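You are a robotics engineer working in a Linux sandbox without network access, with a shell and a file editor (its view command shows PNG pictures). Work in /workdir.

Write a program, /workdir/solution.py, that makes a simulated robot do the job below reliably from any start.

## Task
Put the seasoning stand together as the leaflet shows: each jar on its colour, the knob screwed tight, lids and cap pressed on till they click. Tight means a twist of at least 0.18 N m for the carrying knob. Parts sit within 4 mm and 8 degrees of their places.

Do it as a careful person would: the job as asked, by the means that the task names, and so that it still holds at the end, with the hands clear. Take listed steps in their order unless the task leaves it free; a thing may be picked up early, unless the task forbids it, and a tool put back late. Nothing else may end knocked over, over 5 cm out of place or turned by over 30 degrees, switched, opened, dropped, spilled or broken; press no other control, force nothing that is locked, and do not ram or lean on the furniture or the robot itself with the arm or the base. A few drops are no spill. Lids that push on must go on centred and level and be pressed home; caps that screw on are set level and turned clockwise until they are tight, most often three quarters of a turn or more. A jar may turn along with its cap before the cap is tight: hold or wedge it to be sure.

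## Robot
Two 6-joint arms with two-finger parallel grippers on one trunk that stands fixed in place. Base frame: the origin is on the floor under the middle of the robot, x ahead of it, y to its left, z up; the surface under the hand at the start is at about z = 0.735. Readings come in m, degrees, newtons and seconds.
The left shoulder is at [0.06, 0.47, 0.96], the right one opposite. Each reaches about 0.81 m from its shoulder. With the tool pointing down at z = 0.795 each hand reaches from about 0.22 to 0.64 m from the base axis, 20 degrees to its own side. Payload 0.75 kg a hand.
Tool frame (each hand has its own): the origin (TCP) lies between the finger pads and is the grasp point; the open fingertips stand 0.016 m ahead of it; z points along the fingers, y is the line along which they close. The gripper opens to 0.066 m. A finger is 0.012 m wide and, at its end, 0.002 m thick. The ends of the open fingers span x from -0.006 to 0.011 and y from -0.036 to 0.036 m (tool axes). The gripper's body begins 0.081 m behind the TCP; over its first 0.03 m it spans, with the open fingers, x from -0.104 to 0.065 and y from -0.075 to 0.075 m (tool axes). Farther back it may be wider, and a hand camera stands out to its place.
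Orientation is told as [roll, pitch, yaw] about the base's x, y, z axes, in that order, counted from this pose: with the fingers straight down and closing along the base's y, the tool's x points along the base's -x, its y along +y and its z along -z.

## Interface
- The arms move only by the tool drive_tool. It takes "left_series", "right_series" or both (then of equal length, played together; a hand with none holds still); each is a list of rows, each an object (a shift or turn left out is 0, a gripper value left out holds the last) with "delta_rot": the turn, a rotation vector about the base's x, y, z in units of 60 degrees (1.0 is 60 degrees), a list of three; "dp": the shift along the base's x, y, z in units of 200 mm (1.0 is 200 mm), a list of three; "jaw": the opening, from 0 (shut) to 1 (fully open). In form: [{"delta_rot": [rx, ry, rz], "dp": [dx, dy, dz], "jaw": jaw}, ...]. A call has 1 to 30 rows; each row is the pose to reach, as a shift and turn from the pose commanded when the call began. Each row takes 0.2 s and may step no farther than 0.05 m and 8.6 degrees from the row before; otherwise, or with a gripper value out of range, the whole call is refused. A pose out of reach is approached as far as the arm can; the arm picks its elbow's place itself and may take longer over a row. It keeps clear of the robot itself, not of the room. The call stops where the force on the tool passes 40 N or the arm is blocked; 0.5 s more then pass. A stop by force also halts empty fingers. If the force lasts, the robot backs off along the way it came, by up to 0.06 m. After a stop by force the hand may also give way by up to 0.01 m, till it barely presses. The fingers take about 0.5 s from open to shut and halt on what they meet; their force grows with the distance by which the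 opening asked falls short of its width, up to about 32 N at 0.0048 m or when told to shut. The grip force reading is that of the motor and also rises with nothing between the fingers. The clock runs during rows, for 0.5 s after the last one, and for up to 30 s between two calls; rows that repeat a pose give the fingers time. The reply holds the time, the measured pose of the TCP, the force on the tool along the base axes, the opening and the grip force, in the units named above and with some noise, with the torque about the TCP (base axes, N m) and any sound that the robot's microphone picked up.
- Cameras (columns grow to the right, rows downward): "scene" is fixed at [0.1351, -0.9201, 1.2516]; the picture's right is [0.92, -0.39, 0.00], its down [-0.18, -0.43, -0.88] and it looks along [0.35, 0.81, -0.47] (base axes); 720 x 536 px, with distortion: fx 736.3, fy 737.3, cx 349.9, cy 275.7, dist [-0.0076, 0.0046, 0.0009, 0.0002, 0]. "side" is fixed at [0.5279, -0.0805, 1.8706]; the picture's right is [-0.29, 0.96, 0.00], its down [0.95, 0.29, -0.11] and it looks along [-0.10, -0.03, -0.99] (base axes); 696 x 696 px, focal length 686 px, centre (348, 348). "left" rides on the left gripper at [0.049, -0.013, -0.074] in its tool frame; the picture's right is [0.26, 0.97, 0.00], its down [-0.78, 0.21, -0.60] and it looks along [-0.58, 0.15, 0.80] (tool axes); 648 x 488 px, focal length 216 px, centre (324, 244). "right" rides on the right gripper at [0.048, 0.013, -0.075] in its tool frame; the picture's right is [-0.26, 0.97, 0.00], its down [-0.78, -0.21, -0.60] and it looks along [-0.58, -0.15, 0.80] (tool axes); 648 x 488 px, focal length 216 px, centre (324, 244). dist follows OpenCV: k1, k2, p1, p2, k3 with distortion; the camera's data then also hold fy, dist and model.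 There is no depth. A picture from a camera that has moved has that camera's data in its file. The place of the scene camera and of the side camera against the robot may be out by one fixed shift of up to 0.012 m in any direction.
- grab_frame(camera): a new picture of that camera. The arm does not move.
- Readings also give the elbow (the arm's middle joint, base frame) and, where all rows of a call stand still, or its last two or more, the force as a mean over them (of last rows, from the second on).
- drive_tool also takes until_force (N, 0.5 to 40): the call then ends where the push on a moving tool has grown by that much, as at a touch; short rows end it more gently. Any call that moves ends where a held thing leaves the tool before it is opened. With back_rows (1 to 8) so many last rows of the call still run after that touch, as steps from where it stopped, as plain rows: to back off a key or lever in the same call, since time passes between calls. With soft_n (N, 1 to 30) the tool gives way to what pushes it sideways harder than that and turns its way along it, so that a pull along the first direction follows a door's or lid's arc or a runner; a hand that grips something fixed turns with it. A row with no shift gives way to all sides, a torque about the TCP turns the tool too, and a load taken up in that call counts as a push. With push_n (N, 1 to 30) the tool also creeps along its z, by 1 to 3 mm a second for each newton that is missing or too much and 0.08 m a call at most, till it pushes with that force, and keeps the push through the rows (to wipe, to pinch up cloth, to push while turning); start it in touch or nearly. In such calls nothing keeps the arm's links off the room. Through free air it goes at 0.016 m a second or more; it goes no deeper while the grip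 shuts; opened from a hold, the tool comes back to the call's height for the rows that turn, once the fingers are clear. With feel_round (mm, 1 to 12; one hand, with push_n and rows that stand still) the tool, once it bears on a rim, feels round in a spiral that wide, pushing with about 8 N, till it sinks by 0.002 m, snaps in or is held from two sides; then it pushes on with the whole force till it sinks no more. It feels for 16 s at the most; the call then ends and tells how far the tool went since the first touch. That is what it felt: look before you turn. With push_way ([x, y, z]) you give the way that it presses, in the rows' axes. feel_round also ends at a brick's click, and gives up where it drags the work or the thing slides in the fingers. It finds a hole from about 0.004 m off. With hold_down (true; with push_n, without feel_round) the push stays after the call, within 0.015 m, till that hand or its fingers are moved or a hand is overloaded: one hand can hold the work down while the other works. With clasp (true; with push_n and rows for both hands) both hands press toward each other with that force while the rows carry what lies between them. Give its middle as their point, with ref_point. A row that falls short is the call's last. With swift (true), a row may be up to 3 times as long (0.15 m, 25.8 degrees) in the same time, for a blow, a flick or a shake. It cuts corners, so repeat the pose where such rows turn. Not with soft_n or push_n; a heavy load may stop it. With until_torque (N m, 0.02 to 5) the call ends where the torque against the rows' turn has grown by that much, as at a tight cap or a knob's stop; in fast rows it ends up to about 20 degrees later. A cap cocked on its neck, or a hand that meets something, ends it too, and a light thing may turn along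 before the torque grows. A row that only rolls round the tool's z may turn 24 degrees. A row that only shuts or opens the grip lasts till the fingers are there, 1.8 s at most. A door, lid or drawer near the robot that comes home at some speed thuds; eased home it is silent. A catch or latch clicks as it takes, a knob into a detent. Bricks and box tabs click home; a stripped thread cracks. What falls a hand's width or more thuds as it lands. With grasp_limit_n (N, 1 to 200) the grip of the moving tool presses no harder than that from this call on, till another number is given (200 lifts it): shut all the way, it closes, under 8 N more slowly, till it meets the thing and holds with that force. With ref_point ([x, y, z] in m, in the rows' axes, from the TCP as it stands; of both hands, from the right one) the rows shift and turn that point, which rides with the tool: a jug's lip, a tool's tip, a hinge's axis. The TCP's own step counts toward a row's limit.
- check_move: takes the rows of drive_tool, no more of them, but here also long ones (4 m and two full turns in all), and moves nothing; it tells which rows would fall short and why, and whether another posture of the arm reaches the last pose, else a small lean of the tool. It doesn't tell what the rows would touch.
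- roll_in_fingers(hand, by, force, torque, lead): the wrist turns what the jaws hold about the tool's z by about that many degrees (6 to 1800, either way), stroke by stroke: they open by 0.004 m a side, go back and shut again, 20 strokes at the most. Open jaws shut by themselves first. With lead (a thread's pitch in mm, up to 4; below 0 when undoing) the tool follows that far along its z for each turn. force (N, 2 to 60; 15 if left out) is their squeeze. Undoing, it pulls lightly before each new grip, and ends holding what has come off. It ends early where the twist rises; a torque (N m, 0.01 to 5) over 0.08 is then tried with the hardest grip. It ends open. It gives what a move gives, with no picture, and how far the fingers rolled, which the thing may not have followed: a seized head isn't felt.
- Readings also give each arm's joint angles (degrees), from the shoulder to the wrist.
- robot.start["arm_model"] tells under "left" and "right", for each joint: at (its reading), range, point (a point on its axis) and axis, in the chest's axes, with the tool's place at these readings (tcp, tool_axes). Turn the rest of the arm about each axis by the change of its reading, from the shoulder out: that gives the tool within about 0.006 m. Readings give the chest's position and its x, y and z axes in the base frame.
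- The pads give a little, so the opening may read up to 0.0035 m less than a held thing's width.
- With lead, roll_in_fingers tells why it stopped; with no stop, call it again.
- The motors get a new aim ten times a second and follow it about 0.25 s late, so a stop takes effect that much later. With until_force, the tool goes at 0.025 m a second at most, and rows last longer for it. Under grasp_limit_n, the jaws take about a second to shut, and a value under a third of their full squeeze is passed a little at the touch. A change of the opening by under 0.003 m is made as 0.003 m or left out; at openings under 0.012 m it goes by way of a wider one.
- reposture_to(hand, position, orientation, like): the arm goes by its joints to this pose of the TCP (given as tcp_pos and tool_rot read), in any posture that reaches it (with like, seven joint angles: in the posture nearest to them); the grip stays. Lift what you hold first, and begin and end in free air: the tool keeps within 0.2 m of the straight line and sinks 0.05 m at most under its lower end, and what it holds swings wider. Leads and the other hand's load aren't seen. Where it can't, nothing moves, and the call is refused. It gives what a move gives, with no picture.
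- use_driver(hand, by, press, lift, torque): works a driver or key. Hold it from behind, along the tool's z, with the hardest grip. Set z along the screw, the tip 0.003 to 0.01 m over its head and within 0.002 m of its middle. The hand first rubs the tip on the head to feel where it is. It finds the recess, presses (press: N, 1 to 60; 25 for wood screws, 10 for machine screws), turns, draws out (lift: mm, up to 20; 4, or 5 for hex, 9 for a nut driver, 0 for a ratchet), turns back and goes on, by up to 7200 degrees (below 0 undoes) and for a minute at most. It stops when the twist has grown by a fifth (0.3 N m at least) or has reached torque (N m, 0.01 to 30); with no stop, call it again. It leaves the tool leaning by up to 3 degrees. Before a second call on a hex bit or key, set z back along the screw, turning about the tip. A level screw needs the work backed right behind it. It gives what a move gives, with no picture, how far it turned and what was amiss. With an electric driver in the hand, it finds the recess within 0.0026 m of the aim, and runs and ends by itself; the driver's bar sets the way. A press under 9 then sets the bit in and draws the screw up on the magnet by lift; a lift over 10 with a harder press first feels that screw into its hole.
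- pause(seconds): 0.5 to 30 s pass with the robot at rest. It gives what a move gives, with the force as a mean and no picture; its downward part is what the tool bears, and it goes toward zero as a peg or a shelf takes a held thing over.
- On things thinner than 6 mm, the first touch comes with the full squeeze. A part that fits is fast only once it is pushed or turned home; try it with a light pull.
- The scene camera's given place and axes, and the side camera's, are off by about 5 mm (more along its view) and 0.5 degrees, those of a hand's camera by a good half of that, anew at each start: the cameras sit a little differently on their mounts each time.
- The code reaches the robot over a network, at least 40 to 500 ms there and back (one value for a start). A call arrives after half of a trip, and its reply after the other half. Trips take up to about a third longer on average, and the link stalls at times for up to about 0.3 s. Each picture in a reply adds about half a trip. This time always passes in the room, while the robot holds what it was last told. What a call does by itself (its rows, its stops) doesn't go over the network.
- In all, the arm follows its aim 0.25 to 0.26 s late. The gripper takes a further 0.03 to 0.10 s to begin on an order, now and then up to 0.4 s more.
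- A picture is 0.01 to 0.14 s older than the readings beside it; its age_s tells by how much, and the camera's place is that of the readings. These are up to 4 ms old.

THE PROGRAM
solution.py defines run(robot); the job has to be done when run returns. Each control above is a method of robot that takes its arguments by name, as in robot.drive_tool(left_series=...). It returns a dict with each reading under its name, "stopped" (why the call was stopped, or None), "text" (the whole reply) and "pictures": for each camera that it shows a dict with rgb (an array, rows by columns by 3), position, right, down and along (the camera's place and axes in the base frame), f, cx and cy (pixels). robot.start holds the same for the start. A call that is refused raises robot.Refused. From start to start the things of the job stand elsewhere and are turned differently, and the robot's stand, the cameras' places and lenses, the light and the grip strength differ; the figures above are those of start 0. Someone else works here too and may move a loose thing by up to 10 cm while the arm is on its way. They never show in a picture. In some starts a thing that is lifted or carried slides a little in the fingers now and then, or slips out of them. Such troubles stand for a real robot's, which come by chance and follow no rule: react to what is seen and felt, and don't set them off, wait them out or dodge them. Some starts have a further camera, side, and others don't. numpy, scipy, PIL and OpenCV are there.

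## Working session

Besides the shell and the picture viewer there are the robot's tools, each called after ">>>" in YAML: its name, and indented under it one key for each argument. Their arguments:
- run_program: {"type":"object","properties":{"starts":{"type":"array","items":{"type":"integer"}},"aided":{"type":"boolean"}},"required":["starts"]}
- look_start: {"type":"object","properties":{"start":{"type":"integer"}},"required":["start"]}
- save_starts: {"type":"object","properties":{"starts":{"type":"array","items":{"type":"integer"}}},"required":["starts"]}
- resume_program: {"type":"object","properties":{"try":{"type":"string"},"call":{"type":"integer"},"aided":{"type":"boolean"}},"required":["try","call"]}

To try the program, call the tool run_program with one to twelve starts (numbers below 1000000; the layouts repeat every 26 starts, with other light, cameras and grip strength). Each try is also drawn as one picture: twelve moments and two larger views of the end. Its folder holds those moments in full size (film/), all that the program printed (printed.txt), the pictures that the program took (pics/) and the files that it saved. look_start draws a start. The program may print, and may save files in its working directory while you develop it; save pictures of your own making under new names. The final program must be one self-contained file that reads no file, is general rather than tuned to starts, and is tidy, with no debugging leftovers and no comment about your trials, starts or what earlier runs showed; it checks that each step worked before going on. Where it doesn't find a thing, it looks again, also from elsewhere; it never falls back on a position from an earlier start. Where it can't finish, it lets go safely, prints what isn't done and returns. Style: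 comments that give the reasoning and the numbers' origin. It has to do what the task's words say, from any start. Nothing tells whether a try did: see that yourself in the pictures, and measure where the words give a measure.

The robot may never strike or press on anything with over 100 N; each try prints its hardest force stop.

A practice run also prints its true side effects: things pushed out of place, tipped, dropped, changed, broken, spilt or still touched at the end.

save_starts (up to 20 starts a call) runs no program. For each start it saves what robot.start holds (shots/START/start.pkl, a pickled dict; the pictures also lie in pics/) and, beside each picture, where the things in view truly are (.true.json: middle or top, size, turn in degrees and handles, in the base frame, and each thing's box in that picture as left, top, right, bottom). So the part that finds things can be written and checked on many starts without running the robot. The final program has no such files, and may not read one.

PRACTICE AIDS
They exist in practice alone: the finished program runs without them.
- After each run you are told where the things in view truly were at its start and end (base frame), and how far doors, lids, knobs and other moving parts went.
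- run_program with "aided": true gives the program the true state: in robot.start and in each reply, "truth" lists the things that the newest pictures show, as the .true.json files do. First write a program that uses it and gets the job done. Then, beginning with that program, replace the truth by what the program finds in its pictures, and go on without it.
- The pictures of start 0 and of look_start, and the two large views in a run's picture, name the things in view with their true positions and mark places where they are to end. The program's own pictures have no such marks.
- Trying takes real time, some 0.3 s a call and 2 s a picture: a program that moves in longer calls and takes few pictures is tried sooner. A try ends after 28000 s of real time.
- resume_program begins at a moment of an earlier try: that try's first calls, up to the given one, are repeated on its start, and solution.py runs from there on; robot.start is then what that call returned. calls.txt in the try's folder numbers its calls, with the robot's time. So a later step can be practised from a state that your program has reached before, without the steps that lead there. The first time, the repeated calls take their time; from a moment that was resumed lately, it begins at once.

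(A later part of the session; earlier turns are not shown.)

```bash
cd /workdir && cat src/c_see.py src/d_arm.py
```

```text
# ---------------------------------------------------------------- fitting edges

class View:
    """A picture, with the pose of its camera (columns: right, down, along) as far as it is known."""

    def __init__(self, picture):
        rgb = np.ascontiguousarray(picture["rgb"])
        self.f, self.centre = picture["f"], np.array([picture["cx"], picture["cy"]]) - 0.5
        if "dist" in picture:
            lens, plain = (np.array([[self.f, 0, self.centre[0]], [0, fy, self.centre[1]], [0, 0, 1]])
                           for fy in (picture["fy"], self.f))
            rgb = cv2.undistort(rgb, lens, np.array(picture["dist"], float), None, plain)
        axes = np.array([picture["right"], picture["down"], picture["along"]], float).T
        self.pose = frame(Rotation.from_matrix(axes).as_matrix(), picture["position"])
        self.rgb, self.size = rgb, np.array(rgb.shape[1::-1])
        self.smooth = cv2.GaussianBlur(rgb.astype(np.float32), (0, 0), 0.6)
        self.fingers = []

    @property
    def eye(self):
        return self.pose[:3, 3]

    def covers(self):
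        """The fingers in front of a hand's camera."""
        return [(hull, self.pose @ pose) for hull, pose in self.fingers]

    def project(self, points):
        local = (points - self.eye) @ self.pose[:3, :3]
        return self.f * local[..., :2] / np.maximum(local[..., 2:], 1e-4) + self.centre

    def rays(self, pixels):
        flat = (np.asarray(pixels, float) - self.centre) / self.f
        return np.concatenate([flat, np.ones_like(flat[..., :1])], -1) @ self.pose[:3, :3].T

    def on_plane(self, pixels, height):
        rays = self.rays(pixels)
        return self.eye + rays * (height - self.eye[2]) / np.minimum(rays[..., 2:], -1e-6)

    def inside(self, pixels, margin=3):
        return np.all((pixels > margin) & (pixels < self.size - 1 - margin), axis=-1)

    def pick(self, image, pixels):
        """The image's value at the nearest pixels."""
        x, y = np.moveaxis((pixels + 0.5).clip(0, self.size - 1).astype(int), -1, 0)
        return image[y, x]

    @cached_property
    def edge_map(self):
        """For each pixel and each of 8 directions: how near an edge runs that way, less what is usual round there."""
        gx, gy = (cv2.Sobel(self.smooth, cv2.CV_32F, *order, scale=1 / 8) for order in ((1, 0), (0, 1)))
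        xx, xy, yy = (gx * gx).sum(2), (gx * gy).sum(2), (gy * gy).sum(2)
        across = np.arctan2(2 * xy, xx - yy) / 2
        strength = 1 - np.exp(-(xx + yy) / (0.07 * (cv2.blur(self.smooth.mean(2), (5, 5)) + 25)) ** 2)
        maps = [cv2.dilate(strength * np.sin(across - k * np.pi / 8) ** 8, np.ones((3, 3))) for k in range(8)]
        return np.dstack([cv2.GaussianBlur(m, (0, 0), 0.8) - 0.6 * cv2.GaussianBlur(m, (0, 0), 6) for m in maps])

    def sample(self, image, pixels):
        pixels = pixels.astype(np.float32)
        return cv2.remap(image, pixels[..., 0], pixels[..., 1], cv2.INTER_LINEAR, borderMode=cv2.BORDER_REPLICATE)


def hidden(points, eye, solids, skin):
    """Which points lie behind one of the solids, a list of (shape, pose), each grown by skin."""
    out = np.zeros(len(points), bool)
    for shape, pose in solids:
        back = inverse(pose)
        out |= shape.blocks(apply(back, points), apply(back, eye), skin)
    return out


def visible_edges(view, solids, covers, spacing=3.0, most=700):
    """Points and unit tangents on the edges of solids that the camera sees past the covers."""
    rows = []
    for shape, pose in solids:
        local = shape.edges(apply(inverse(pose), view.eye))
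        rows.append(np.c_[apply(pose, local[:, :3]), local[:, 3:] @ pose[:3, :3].T])
    rows = np.vstack(rows)
    pixels = view.project(rows[:, :3])
    keep = view.inside(pixels)
    rows, pixels = rows[keep], pixels[keep]
    run = np.cumsum(np.linalg.norm(view.project(rows[:, :3] + rows[:, 3:]) - pixels, axis=1))
    if len(rows):
        rows = rows[np.diff(np.floor(run / max(spacing, run[-1] / (2 * most))), prepend=-1) > 0]
    rows = rows[~hidden(rows[:, :3], view.eye, solids, -0.3 * MM)]
    rows = rows[~hidden(rows[:, :3], view.eye, covers, 1.0 * MM)]
    return rows[:, :3], unit(rows[:, 3:])


class Profiles:
    """How strongly the picture shows an edge at each offset across each expected edge point."""
    STEP = 0.5

    def __init__(self, view, points, tangents, pivot, reach):
        self.pixels = view.project(points)
        along = unit(view.project(points + 1e-4 * tangents) - self.pixels)
        self.normals = along[:, ::-1] * [1, -1]
        local = (points - view.eye) @ view.pose[:3, :3]
        pull = np.c_[self.normals, -(self.normals * local[:, :2]).sum(1) / local[:, 2]] * view.f / local[:, 2:]
        pull = pull @ view.pose[:3, :3].T
        self.rates = np.c_[pull, np.cross(points - pivot, pull)]  # pixels across the edge per unit of motion
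        self.offsets = np.arange(-reach - 2, reach + 2.1, self.STEP)
        grid = self.pixels[:, None] + self.offsets[:, None] * self.normals[:, None]
        colour = sum(view.sample(view.smooth, grid + k * along[:, None]) for k in (-1.2, 0, 1.2)) / 3
        slope = ndimage.gaussian_filter1d(colour, 1.4, axis=1, order=1) / self.STEP
        # Contrast is judged against the local brightness, so that edges count alike in light and shade.
        # Its peak is found without that division, which would pull it to the darker side.
        self.size = np.linalg.norm(slope, axis=2)
        level = ndimage.uniform_filter1d(colour.mean(2), 9, axis=1) + 25
        self.strength = 1 - np.exp(-(self.size / level / 0.055) ** 2)
        middle = self.size[:, 1:-1]
        self.peaks = np.pad((middle >= self.size[:, :-2]) & (middle > self.size[:, 2:]), ((0, 0), (1, 1)))
        bend = np.minimum(self.size[:, :-2] - 2 * middle + self.size[:, 2:], -1e-9)
        fine = np.pad(((self.size[:, :-2] - self.size[:, 2:]) / (2 * bend)).clip(-1, 1), ((0, 0), (1, 1)))
        self.places = self.offsets + fine * self.STEP

    def table(self, blur):
        """Closeness to a strong edge for every offset."""
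        ticks = self.peaks * self.strength
        width = int(3 * blur / self.STEP)
        fall = -0.5 * (np.arange(-width, width + 1) * self.STEP / blur) ** 2
        return np.exp(ndimage.grey_dilation(np.log(ticks + 1e-3), structure=fall[None], mode="constant", cval=-7))

    def search(self, mean, cov, scatter, rng, tries=600):
        """The motion that lays most points on edges: random tries, narrowed round the best ones."""
        weight = np.linalg.inv(cov + 1e-14 * np.eye(6))
        base = np.arange(len(self.rates))[:, None] * len(self.offsets)
        best = np.zeros((1, 6))
        for _ in range(7):
            sigma = np.sqrt(np.median(np.einsum("ij,jk,ik->i", self.rates, scatter, self.rates)))
            table = self.table(np.clip(0.35 * sigma, 0.8, 4)).ravel()
            steps = best[rng.integers(len(best), size=tries)]
            steps = np.vstack([best, steps + rng.multivariate_normal(np.zeros(6), scatter, tries, method="eigh")])
            index = ((self.rates @ steps.T - self.offsets[0]) / self.STEP + 0.5).astype(int)
            score = table[base + index.clip(0, len(self.offsets) - 1)].sum(0)
            score -= 0.004 * len(base) * np.einsum("ij,jk,ik->i", steps - mean, weight, steps - mean)
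            best = steps[np.argsort(-score)[:12]]
            scatter = 0.3 * scatter + 0.15 * np.cov(best.T)
            if sigma < 0.8:
                break
        return best[0]

    def solve(self, step, mean, cov):
        """Robust least squares on the nearest edges; gives the motion, the edges' weight and pull, and matches."""
        weight = np.linalg.inv(cov + 1e-14 * np.eye(6))
        rows = np.arange(len(self.rates))
        for width in (1.6, 1.2, 0.9, 0.7, 0.7, 0.7):
            miss = self.places - (self.rates @ step)[:, None]
            liking = self.peaks * self.strength * np.exp(-0.5 * (miss / (1.4 * width)) ** 2)
            pick = liking.argmax(1)
            match = liking[rows, pick]
            # Neighbouring points share their errors, so each counts as if it were good to 1 px only.
            normal, pull = (self.rates.T * match) @ self.rates, self.rates.T @ (match * self.places[rows, pick])
            step = np.linalg.solve(normal + weight, pull + weight @ mean)
        return step, normal, pull - normal @ mean, match


# A fit: the motion, what the edges alone say of it (as a weight and a weighted value), the share of
# the edge points that found an edge, and their number.
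Fit = namedtuple("Fit", "motion weight pull share count")


def fit(view, solids, covers, cov, pivot, rng):
    """The rigid motion (about pivot, with prior cov) that lays the solids' edges on the picture's."""
    motion, wide = np.eye(4), cov
    for lap in range(5):
        points, tangents = visible_edges(view, [(s, motion @ p) for s, p in solids], covers)
        if len(points) < 8:
            return Fit(np.eye(4), np.zeros((6, 6)), np.zeros(6), 0.0, 0)
        here = apply(motion, pivot)
        mean = np.r_[pivot - here, -turn_of(motion[:3, :3])]
        rates = Profiles(view, points, tangents, here, 0).rates
        sigma = np.sqrt(np.percentile(np.einsum("ij,jk,ik->i", rates, wide, rates), 80))
        profiles = Profiles(view, points, tangents, here, np.clip(3 * sigma, 3, 45).round())
        step = profiles.search(mean, cov, wide, rng) if sigma > 1 else np.zeros(6)
        step, weight, pull, match = profiles.solve(step, mean, cov)
        motion, wide = nudge(step, here) @ motion, wide / 16
        if sigma < 1 and np.abs(rates @ step).mean() < 1:
            break
    return Fit(motion, weight, pull, match.mean(), len(match))


# ---------------------------------------------------------------- the arms
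# Link lengths follow from robot.start["arm_model"]. Joint angles are counted alike for both arms:
# the tool's axes are Rz(q1) Ry(q2 + q3) Rz(q4) Ry(q5) Rz(q6).

SHOULDERS = {"left": np.array([0.06, 0.47, 0.96]), "right": np.array([0.06, -0.47, 0.96])}
UPPER_ARM, CRANK, FOREARM, HAND = 0.30594, np.arctan2(0.06, 0.3), 0.3, 0.1997
# Inside the joints' ranges, short of the straight elbow and the straight wrist, where small
# shifts of the tool take large turns of the joints.
LOWEST = np.array([-150, -95, 24, -80, 14, -160]) * DEG
HIGHEST = np.array([150, 67.5, 165, 80, 121, 160]) * DEG
# A joint that sticks breaks away only for a step of this size; sliding, it lands about this far off.
LEAST_STEP = np.array([0.18, 0.12, 0.2, 0.1, 0.1, 0.15]) * DEG
LANDING = np.array([0.09, 0.15, 0.2, 0.0, 0.0, 0.0]) * DEG
GIVE = 1 / np.array([120, 245, 280, 57, 100, 15])  # how far each joint yields, in rad per N m
FINGERS_DOWN = np.diag([-1.0, 1, -1])
FULLY_OPEN = 0.066


def links(side, q):
    """The tool's pose, and a point on each joint's axis and its direction; q may be a stack."""
    waist = rot_z(q[..., 0])
    fore = waist @ rot_y(q[..., 1] + q[..., 2])
    rolled = fore @ rot_z(q[..., 3])
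    tool = rolled @ rot_y(q[..., 4]) @ rot_z(q[..., 5])
    elbow = SHOULDERS[side] + UPPER_ARM * (waist @ rot_y(q[..., 1] + CRANK))[..., 2]
    wrist, shoulder = elbow + FOREARM * fore[..., 2], SHOULDERS[side] + 0 * elbow
    return (frame(tool, wrist + HAND * tool[..., 2]), np.stack([shoulder, shoulder, elbow, wrist, wrist, wrist], -2),
            np.stack([waist[..., 2], waist[..., 1], waist[..., 1], fore[..., 2], rolled[..., 1], tool[..., 2]], -2))


def forward(side, q):
    return links(side, q)[0]


def jacobian(side, q):
    tool, points, axes = links(side, q)
    return np.c_[np.cross(axes, tool[:3, 3] - points), axes].T


def backward(side, poses):
    """The joint angles (elbow up) for a pose or a stack of them; the elbow is straight where it is too far."""
    way = poses[..., :3, 3] - HAND * poses[..., :3, 2] - SHOULDERS[side]
    cosine = (((way ** 2).sum(-1) - UPPER_ARM ** 2 - FOREARM ** 2) / (2 * UPPER_ARM * FOREARM)).clip(-1, 1)
    bend, waist = np.arccos(cosine), np.arctan2(way[..., 1], way[..., 0])
    lean = (np.arctan2(np.hypot(way[..., 0], way[..., 1]), way[..., 2])
            - np.arctan2(FOREARM * np.sin(bend), UPPER_ARM + FOREARM * cosine))
    m = np.swapaxes(rot_z(waist) @ rot_y(lean + bend), -1, -2) @ poses[..., :3, :3]
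    return np.stack([waist, lean - CRANK, bend + CRANK, np.arctan2(m[..., 1, 2], m[..., 0, 2]),
                     np.arccos(m[..., 2, 2].clip(-1, 1)), np.arctan2(m[..., 2, 1], -m[..., 2, 0])], -1)


def leeway(q):
    """How far the joint nearest to its limit is from it."""
    return np.minimum(q - LOWEST, HIGHEST - q).min(-1)


def pointing(position, bearing, tilt, roll=0.0):
    """A tool pose with the fingers tilted from straight down toward a bearing."""
    return frame(rot_z(bearing) @ rot_y(np.pi - tilt) @ rot_z(roll), position)


class Drive:
    """The pose that an arm is commanded to, and how far its joints stay behind that (a Kalman filter).

    Rows count from the commanded pose, which the readings don't tell. So that is estimated too, along
    with the load, each joint's sag per metre of lever, a remainder, and its friction as a multiple of the usual.
    """
    POSE, LOAD, REST = slice(0, 6), 6, np.arange(13, 19)

    def __init__(self, side, q):
        self.side = side
        self.state = np.r_[np.zeros(7), np.array([0, 2.5, 1.5, 0.3, 0.8, 0]) * DEG, np.zeros(6), np.ones(6)]
        self.cov = np.diag(np.r_[np.zeros(7), [0.7 * DEG] * 6, [0.15 * DEG] * 6, [0.2] * 6] ** 2)
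        self.restart(q)

    def slack(self, q):
        """How far friction makes a sliding joint trail its aim as a rule; at the shoulder it grows with the reach."""
        reach = np.linalg.norm((forward(self.side, q)[:3, 3] - SHOULDERS[self.side])[:2])
        return np.array([0.26, 0.1 + 1.4 * reach, 0.38, 0.05, 0.07, 0.19]) * DEG

    def rates(self, q, ways):
        lever = jacobian(self.side, q)[2]
        return np.c_[np.zeros((6, 6)), GIVE * lever, np.diag(lever), np.eye(6), np.diag(ways * self.slack(q))]

    def lead(self, q, ways=0):
        """How far ahead to aim joints that slide these ways (+1, -1, or 0 to stay)."""
        return self.rates(q, ways) @ self.state

    def by_pose(self, q):
        """How the joints turn for a shift along the base's axes and a turn about the tool's."""
        axes = np.eye(6)
        axes[3:, 3:] = forward(self.side, q)[:3, :3]
        return np.linalg.solve(jacobian(self.side, q), axes)

    def restart(self, q):
        """After a stop the robot holds on where it is, with an aim anywhere within the joints' play."""
        self.pose = forward(self.side, q + self.lead(q))
        root = np.linalg.inv(self.by_pose(q)) * np.array([0.5, 0.8, 0.6, 1.2, 0.8, 1.2]) * DEG
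        self.cov[self.POSE], self.cov[:, self.POSE] = 0, 0
        self.cov[self.POSE, self.POSE] = root @ root.T

    def weigh(self, newtons):
        self.cov[self.LOAD], self.cov[:, self.LOAD] = 0, 0
        self.state[self.LOAD], self.cov[self.LOAD, self.LOAD] = newtons, newtons ** 2

    def learn(self, q, moved, ways):
        """Take in where the joints landed in free air. One that stuck has more friction than it was given."""
        slid = np.abs(moved) > 0.07 * DEG
        ways = np.where(slid & ((ways == 0) | (np.abs(moved).max() < 2 * DEG)), np.sign(moved), ways)
        self.cov[self.REST, self.REST] += (0.005 * np.linalg.norm(moved) + 0.02 * DEG) ** 2
        rates = self.rates(q, ways)
        surprise = backward(self.side, self.pose) - q + 0.15 * DEG * ways * ~slid * (LANDING > 0) - rates @ self.state
        rates[:, self.POSE] = -self.by_pose(q)
        link = self.cov @ rates.T
        scatter = rates @ link + np.diag((0.2 * DEG + (ways == 0) * self.slack(q)) ** 2)
        if surprise @ np.linalg.solve(scatter, surprise) > 50:  # something is in the way
            self.cov[self.POSE, self.POSE] += spread(1 * MM, 0.3 * DEG)
            return
        gain = link @ np.linalg.inv(scatter)
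        step = gain @ surprise
        self.cov = self.cov - gain @ link.T
        self.pose = frame(self.pose[:3, :3] @ turn(step[3:6]), self.pose[:3, 3] + step[:3])
        self.state[6:] += step[6:]


class Arm:
    """One arm: its readings, its aim, and how its true pose differs from the readings."""
    # The errors: joint offsets, joint gains, sag of three joints, a part that changes with the
    # posture, the shoulder's shift and turn, and the tool's shift.
    DOUBT = np.r_[[3.5 * DEG] * 6, [0.012] * 6, [0.7 * DEG] * 3, [0.25 * DEG] * 6, [4 * MM] * 3, [0.4 * DEG] * 3,
                  [2 * MM] * 3]
    LOCAL = slice(15, 21)

    def __init__(self, robot, side):
        self.robot, self.side = robot, side
        self.errors = np.zeros(len(self.DOUBT))
        self.read(robot.start)
        self.drive, self.opening, self.held, self.looked_from = Drive(side, self.q), FULLY_OPEN, None, self.q

    def read(self, reply):
        side = self.side
        rot = Rotation.from_euler("xyz", reply[side + "_tool_rot"], degrees=True).as_matrix() @ FINGERS_DOWN
        q = np.array(reply[side + "_joint angles"])[[0, 1, 3, 4, 5, 6]] * DEG
        self.q = q * [-1, 1, 1, -1, 1, -1] if side == "left" else q
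        self.refine(frame(rot, reply[side + "_tcp_pos"]), 0.06 * DEG)
        self.width, self.force = reply[side + "_gripper_width"], np.array(reply[side + "_wrist_force"])
        self.reply = reply

    def refine(self, pose, turn_doubt):
        """Joint readings are good to 0.05 degrees only; the tool's pose, good to 0.15 mm, sharpens them."""
        rates = jacobian(self.side, self.q) * 0.05 * DEG
        gain = rates.T @ np.linalg.inv(rates @ rates.T + spread(0.15 * MM, turn_doubt))
        self.q = self.q + 0.05 * DEG * gain @ difference(pose, forward(self.side, self.q))

    @staticmethod
    def joint_terms(q):
        """How each of the first 21 errors turns each joint."""
        terms, joints = np.zeros(q.shape + (21,)), np.arange(6)
        terms[..., joints, joints] = terms[..., joints, joints + 15] = 1
        terms[..., joints, joints + 6] = q - [0, 0.4, 1, 0, 1.2, 0]
        terms[..., [1, 2, 4], [12, 13, 14]] = np.sin(np.cumsum(q[..., [1, 2, 4]], -1) + [CRANK, 0, 0])
        return terms

    def true_pose(self, q=None):
        q = self.q if q is None else q
        return (nudge(self.errors[21:27], SHOULDERS[self.side])
                @ forward(self.side, q + self.joint_terms(q) @ self.errors[:21]) @ shift(*self.errors[27:]))

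    def true_rates(self, pivot):
        """How each error shifts and turns the tool, told about a pivot."""
        terms, pose = self.joint_terms(self.q), self.true_pose()
        by_joints = jacobian(self.side, self.q + terms @ self.errors[:21]) @ terms
        return np.c_[carry(pose[:3, 3], pivot) @ by_joints, carry(SHOULDERS[self.side], pivot),
                     np.vstack([pose[:3, :3], np.zeros((3, 3))])]

    def joints_for(self, poses):
        """The readings at which the tool truly has a pose, or each of a stack of poses."""
        q = backward(self.side, inverse(nudge(self.errors[21:27], SHOULDERS[self.side])) @ poses
                     @ shift(*-self.errors[27:]))
        read = q
        for _ in range(3):
            read = q - self.joint_terms(read) @ self.errors[:21]
        return read

    def send(self, aims, **options):
        """Send the motors through a list of poses. Gives why the robot stopped, or None."""
        poses = [self.drive.pose]
        for aim in aims:  # a row may be 50 mm and 8.6 degrees long
            start, step = poses[-1], difference(aim, poses[-1])
            count = int(max(np.linalg.norm(step[:3]) / (48 * MM), np.linalg.norm(step[3:]) / (8.3 * DEG))) + 1
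            poses += [nudge(step * k / count, start[:3, 3]) @ start for k in range(1, count + 1)]
        for first in range(0, len(poses) - 1, 30):
            part = poses[first + 1:first + 31]
            steps = [difference(pose, poses[first]) for pose in part]
            rows = [{"dp": (step[:3] / 0.2).tolist(), "delta_rot": (step[3:] / (60 * DEG)).tolist(),
                     "jaw": float(self.opening / FULLY_OPEN)} for step in steps]
            self.read(self.robot.drive_tool(**{self.side + "_series": rows}, **options))
            self.drive.pose = part[-1]
            if self.reply["stopped"] or "out of reach" in self.reply["text"]:
                self.drive.restart(self.q)
                return self.reply["stopped"] or "out of reach"
        return None

    def follow(self, path, touching=False, **options):
        """Take the joints through a list of postures, each aimed ahead by its sag and, if it is to move, its friction."""
        was, turned_at, ways, aims = self.q, self.q, np.zeros(6), []
        for q in path:
            gone = q - turned_at
            fresh = (np.abs(gone) > 0.6 * LEAST_STEP) | (gone * ways > 0)
            ways, turned_at = np.where(fresh, np.sign(gone), ways), np.where(fresh, q, turned_at)
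            aims.append(turned_at + self.drive.lead(q, ways))
        stopped = self.send(forward(self.side, np.array(aims)), **options)
        if not stopped and not touching:
            self.drive.learn(self.q, self.q - was, ways)
        return stopped

    def push(self, q, point, force, rows=3):
        """Aim the joints past a posture by as much as they yield under a force at a point of the tool frame.

        Simply aiming the tool deeper would push sideways too, for the arm is much softer in some directions.
        """
        tool = forward(self.side, q)
        torques = (carry(tool[:3, 3], apply(tool, point)) @ jacobian(self.side, q))[:3].T @ force
        ways = np.tanh(GIVE * torques / (0.2 * DEG))
        aims = np.linspace(backward(self.side, self.drive.pose), q + self.drive.lead(q, ways) + GIVE * torques, rows + 1)
        return self.send(forward(self.side, aims[1:]))

    def grip(self, opening, **options):
        self.opening = float(np.clip(opening, 0, FULLY_OPEN))
        return self.send([self.drive.pose] * 2, **options)
```

```bash
cd /workdir && cat src/e_world.py src/f_plan.py
```

```text
# ---------------------------------------------------------------- what the robot knows

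class Thing:
    """A part. Its pose is told in the base frame, or in the tool frame while a hand holds it."""

    def __init__(self, name, kind, slot):
        self.name, self.kind, self.slot = name, kind, slot
        self.place, self.holder, self.mouths = None, None, ()

    @property
    def pose(self):
        return self.holder.true_pose() @ self.place if self.holder else self.place

    @property
    def middle(self):
        return apply(self.pose, self.kind.middle)

    def seen(self):
        pose = self.pose
        return [(shape, pose) for shape in self.kind.seen]


class World:
    """One Kalman filter over both arms' errors and every part's pose, fed by the hand cameras.

    A part's error is a shift of its middle and a turn, along its own axes.
    """

    def __init__(self, robot):
        self.robot, self.rng = robot, np.random.default_rng(0)
        self.arms = [Arm(robot, side) for side in ("left", "right")]
        self.left, self.right = self.arms
        size = len(Arm.DOUBT)
        self.left.slot, self.right.slot = np.arange(size), np.arange(size) + size
        self.cov, self.things = np.diag(np.tile(Arm.DOUBT ** 2, 2)), []
        self.bench, self.base, self.plate = self.add("bench", BENCH), self.add("base", BASE), self.add("plate", PLATE)
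        self.stand = [self.base]  # what has been put together so far
        for arm in self.arms:
            self.seat_camera(arm, View(robot.start["pictures"][arm.side]))

    def add(self, name, kind):
        self.things.append(Thing(name, kind, np.arange(6) + len(self.cov)))
        self.cov = np.pad(self.cov, (0, 6))
        return self.things[-1]

    def other(self, arm):
        return self.left if arm is self.right else self.right

    def known(self):
        return [thing for thing in self.things if thing.place is not None]

    def seat_camera(self, arm, view):
        """The camera sits a few mm off its given place on the hand; the fingers in its picture tell where."""
        view.pose = arm.given_mount = inverse(forward(arm.side, arm.q)) @ view.pose
        fingers = [(finger_edges(arm.width), np.eye(4))]
        for shifts in (3.5 * MM, 1 * MM):
            found = fit(view, fingers, [], spread(shifts, 0.2 * DEG), view.eye, self.rng)
            view.pose = inverse(found.motion) @ view.pose
        arm.mount = view.pose

    def tie(self, thing, rates):
        """Let a part's error be this mix of all errors, told about its middle along the base's axes."""
        rows = np.kron(np.eye(2), thing.pose[:3, :3]).T @ rates
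        self.cov[thing.slot] = rows @ self.cov
        self.cov[:, thing.slot] = self.cov @ rows.T

    def put(self, thing, pose, cov, on=None):
        """Start afresh with a pose, known against the bench or another part to within cov."""
        thing.holder, thing.place = None, pose
        self.tie(thing, self.rates(on or self.bench, thing.middle))
        self.doubt(thing, cov)

    def hand_over(self, thing, holder):
        """From now on a part rides with this arm, or with none."""
        rates, pose = self.rates(thing, thing.middle), thing.pose
        thing.holder, thing.place = holder, inverse(holder.true_pose()) @ pose if holder else pose
        if holder:
            rates[:, holder.slot] -= holder.true_rates(thing.middle)
        self.tie(thing, rates)

    def doubt(self, thing, cov):
        axes = np.kron(np.eye(2), thing.pose[:3, :3])
        self.cov[np.ix_(thing.slot, thing.slot)] += axes.T @ cov @ axes

    def jostle(self, amount, angle=None):
        """The base lies loose on the mat: a touch may have slid or turned it, with all that is on it."""
        common = np.zeros((len(self.cov), 6))
        for thing in self.stand:
            common[thing.slot] = np.linalg.inv(self.rates(thing, self.base.middle)[:, thing.slot])
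        self.cov += common @ spread([amount, amount, 0], [0, 0, angle or amount / 0.1]) @ common.T

    def rates(self, thing, pivot):
        """How the errors shift and turn a part about a pivot."""
        rates = np.zeros((6, len(self.cov)))
        rates[:, thing.slot] = carry(thing.middle, pivot) @ np.kron(np.eye(2), thing.pose[:3, :3])
        if thing.holder:
            rates[:, thing.holder.slot] = thing.holder.true_rates(pivot)
        return rates

    def update(self, rates, weight, pull):
        """Take in a measurement of rates @ errors, given as its weight and its weighted value."""
        link = self.cov @ rates.T
        damp = np.linalg.inv(np.eye(len(weight)) + weight @ rates @ link)
        step = link @ damp @ pull
        self.cov = self.cov - link @ damp @ weight @ link.T
        self.cov = (self.cov + self.cov.T) / 2
        for arm in self.arms:
            arm.errors = arm.errors + step[arm.slot]
        for thing in self.known():
            thing.place = thing.place @ nudge(step[thing.slot], thing.kind.middle)

    def age(self, arm):
        """The part of the joints' errors that goes with the posture fades as the arm moves on."""
        kept = np.exp(-0.5 * (np.linalg.norm(arm.q - arm.looked_from) / (20 * DEG)) ** 2) * 0.99
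        local = arm.slot[Arm.LOCAL]
        self.cov[local] *= kept
        self.cov[:, local] *= kept
        self.cov[local, local] += (1 - kept ** 2) * Arm.DOUBT[Arm.LOCAL] ** 2
        arm.errors[Arm.LOCAL] *= kept
        arm.looked_from = arm.q

    def picture(self, arm):
        view = View(self.robot.grab_frame(camera=arm.side)["pictures"][arm.side])
        arm.refine(view.pose @ inverse(arm.given_mount), 0.02 * DEG)
        self.age(arm)
        view.arm, view.pose = arm, arm.true_pose() @ arm.mount
        view.fingers = [(hull, inverse(arm.mount)) for hull in finger_hulls(arm.width)]
        return view

    def covers(self, view, thing):
        """The camera's own fingers and the other parts, as far as they may stand in front of a part."""
        found = view.covers()
        way = thing.middle - view.eye
        for other in self.known():
            to = other.middle - view.eye
            aside = np.linalg.norm(to - way * np.clip(to @ way / (way @ way), 0, 1))
            if other is not thing and aside < other.kind.reach + thing.kind.reach:
                found += other.seen()
        return found

    def against(self, view, thing, pivot):
        """How the errors move a part against a camera."""
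        rates = self.rates(thing, pivot)
        rates[:, view.arm.slot] -= view.arm.true_rates(pivot)
        return rates

    def accept(self, view, found, rates, floor):
        """Take in a fit; however many edges it rests on, it counts as no surer than floor."""
        soften = np.linalg.inv(np.eye(6) + found.weight @ floor)
        self.update(rates, soften @ found.weight, soften @ found.pull)
        view.pose = view.arm.true_pose() @ view.arm.mount

    def measure(self, view, thing, least=0.5):
        """Fit a part's edges in a picture and, if at least that share of them is there, take the fit in."""
        pivot = view.eye if thing is self.bench else thing.middle
        rates = self.against(view, thing, pivot)
        floor = spread(0.15 * MM, 0.08 * DEG if thing.kind in (BENCH, BASE, PLATE) else 0.3 * DEG)
        found = fit(view, thing.seen(), self.covers(view, thing), 1.5 * rates @ self.cov @ rates.T + floor, pivot, self.rng)
        if found.share >= least:
            self.accept(view, found, rates, floor)
        return found

    def find_camera(self, view, marks):
        """A camera that may be degrees off would lock on to wrong edges of a single thing: fit all the marks as one."""
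        rates, floor = self.against(view, self.bench, view.eye), spread(2 * MM, 0.4 * DEG)
        cov = 1.5 * rates @ self.cov @ rates.T
        if np.trace(cov[3:, 3:]) < (1.5 * DEG) ** 2:
            return True
        solids = [solid for thing in marks for solid in thing.seen()]
        found = max((fit(view, solids, view.covers(), cov + floor, view.eye, self.rng) for _ in range(8)),
                    key=lambda found: found.share)
        if found.share > 0.65:
            self.accept(view, found, rates, floor)
        return found.share > 0.65

    def look(self, arm, *things):
        """Take a picture, place the camera by the big flat things, and measure these parts. Gives the picture."""
        view = self.picture(arm)
        marks = [thing for thing in (self.base, self.plate, self.bench) if thing not in things and not thing.holder]
        view.placed = self.find_camera(view, marks)
        view.fits = {thing: self.measure(view, thing) for thing in (*(marks if view.placed else ()), *things)}
        return view


# ---------------------------------------------------------------- keeping clear and choosing grips

FAR = 30 * MM  # clearances are told up to this
GRIP_POINT = np.array([3, 0, 9]) * MM  # in the tool frame: the middle of the flat ends of the fingers


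def distance_to(kind, pose, points):
    """How far points are from a part."""
    local, found = apply(inverse(pose), points), np.full(len(points), 1.0)
    for shape, (low, high) in zip(kind.solid, kind.boxes):
        near = np.flatnonzero(((local > low - 2 * FAR) & (local < high + 2 * FAR)).all(1))
        if len(near):
            found[near] = np.minimum(found[near], shape.distance(local[near]))
    return found


def clearance(world, poses, balls, skip=()):
    """For each of a stack of poses, how far the balls that ride with it stay from the table and the parts."""
    points = apply(poses, balls[:, :3])
    flat = points.reshape(-1, 3)
    found = flat[:, 2] - TABLE_TOP
    low, high = flat.min(0) - 2 * FAR, flat.max(0) + 2 * FAR
    for thing in world.known():
        middle = thing.middle
        if thing not in skip and np.linalg.norm(middle - middle.clip(low, high)) < thing.kind.reach:
            found = np.minimum(found, distance_to(thing.kind, thing.pose, flat))
    return np.minimum((found.reshape(points.shape[:-1]) - balls[:, 3]).min(-1), FAR)


def load_balls(thing, place):
    points = apply(place, thing.kind.skin)
    return np.c_[points, np.zeros(len(points))]


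def timed(side, corners, pace=30 * MM):
    """Rows along straight stretches between postures, starting and ending gently."""
    fine = np.vstack([np.linspace(a, b, 25)[:-1] for a, b in zip(corners, corners[1:])] + [corners[-1]])
    poses = forward(side, fine)
    turns = Rotation.from_matrix(poses[1:, :3, :3] @ np.swapaxes(poses[:-1, :3, :3], 1, 2)).magnitude()
    # A row may turn by 8.6 degrees; 6.5 leaves room for the lead that friction takes.
    steps = np.maximum(np.linalg.norm(np.diff(poses[:, :3, 3], axis=0), axis=1) / pace, turns / (6.5 * DEG))
    run = np.r_[0, np.cumsum(steps + 1e-9)]
    count = int(np.ceil(run[-1] + 1.2))
    speeds = np.minimum(np.minimum(np.arange(count), np.arange(count)[::-1]) * 0.6 + 0.4, 1)
    marks = np.cumsum(speeds) / speeds.sum() * run[-1]
    return np.array([np.interp(marks, run, joint) for joint in fine.T]).T


def raised(arm, q, height):
    """A posture swung up about the shoulder till the tool is at that height; it never runs out of reach."""
    q = q.copy()
    for _ in range(3):
        position = arm.true_pose(q)[:3, 3]
        swung = max(height - position[2], 0) / np.linalg.norm((position - SHOULDERS[arm.side])[:2])
        q[1] -= swung
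        q[4] = min(q[4] + swung * np.cos(q[3]), HIGHEST[4])
    return q


def route(world, arm, goal):
    """The corners of the lowest way to a posture that keeps the hand and its load clear of everything."""
    balls = hand_balls(max(arm.width, arm.opening))
    if arm.held:
        balls = np.vstack([balls, load_balls(arm.held, arm.held.place)])
    ends = arm.true_pose(np.array([arm.q, goal]))
    tight, options = clearance(world, ends, balls, [arm.held]), []
    for rise in (None, 15, 40, 70, 100, 140, 180):
        corners = [arm.q, goal] if rise is None else [
            arm.q, *(raised(arm, q, ends[:, 2, 3].min() + rise * MM) for q in (arm.q, goal)), goal]
        poses = arm.true_pose(timed(arm.side, corners, 12 * MM))
        # The arm trails its aim by up to 15 mm on the way; near the ends it is slow and may come nearer.
        wanted = np.minimum(20 * MM, (tight + 0.25 * np.linalg.norm(poses[:, None, :3, 3] - ends[:, :3, 3], axis=2)).min(1))
        short = (wanted - clearance(world, poses, balls, [arm.held])).max()
        if short < 1.5 * MM:
            return corners
        options.append((short, rise or 0, corners))
    return min(options, key=lambda option: option[:2])[2]


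def travel(world, arm, pose):
    """Go to a true pose through free air."""
    return arm.follow(timed(arm.side, route(world, arm, arm.joints_for(pose))))


def glide(arm, pose, pace=8 * MM, **options):
    """Go to a true pose in a straight line."""
    start = arm.true_pose()
    step = difference(pose, start)
    count = int(max(np.linalg.norm(step[:3]) / pace, np.linalg.norm(step[3:]) / (4 * DEG))) + 1
    poses = np.array([nudge(step * k / count, start[:3, 3]) @ start for k in range(1, count + 1)])
    return arm.follow(arm.joints_for(poses), **options)


def miss_at(arm, pose, point):
    """How a point of the tool frame, and the tool's axes, are off from where a true pose would have them."""
    now = arm.true_pose()
    return np.r_[apply(pose, point) - apply(now, point), difference(pose, now)[3:]]


def inch(arm, pose, point, within, pace=6 * MM, **options):
    """One small move that brings a point of the tool frame to its place, as near as friction lets it.

    The three big joints move in jumps, so they stay put where the wrist can make up for them.
    """
    scale, now = np.r_[np.ones(3) * within, [1.0 * DEG] * 3], arm.true_pose()
    miss = miss_at(arm, pose, point) / scale
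    rates = carry(now[:3, 3], apply(now, point)) @ jacobian(arm.side, arm.q) / scale[:, None]
    choices = []
    for used in itertools.product((0, 1), repeat=3):
        free = np.r_[used, 1, 1, 1]
        step = np.linalg.lstsq(rates * free, miss, rcond=1e-6)[0] * free
        if (np.abs(step) >= LEAST_STEP * free)[:3].all():
            choices.append((((miss - rates @ step) ** 2).sum() + ((rates * LANDING * free) ** 2).sum(), used, step))
    step = min(choices)[2]
    count = int(max(np.linalg.norm(miss[:3] * scale[:3]) / pace, np.abs(step).max() / (3 * DEG))) + 1
    return arm.follow([arm.q + step * k / count for k in range(1, count + 1)], **options)


def settle(arm, pose, point=GRIP_POINT, within=1.2 * MM, tries=6, **options):
    """Creep up on a pose till a point of the tool frame is within so much (x, y, z) of its place."""
    for left in range(tries, -1, -1):
        miss = miss_at(arm, pose, point)
        if (np.abs(miss[:3]) < within).all() and np.linalg.norm(miss[3:]) < 1.6 * DEG:
            return True
        if not left or inch(arm, pose, point, within, **options):
            return False
```

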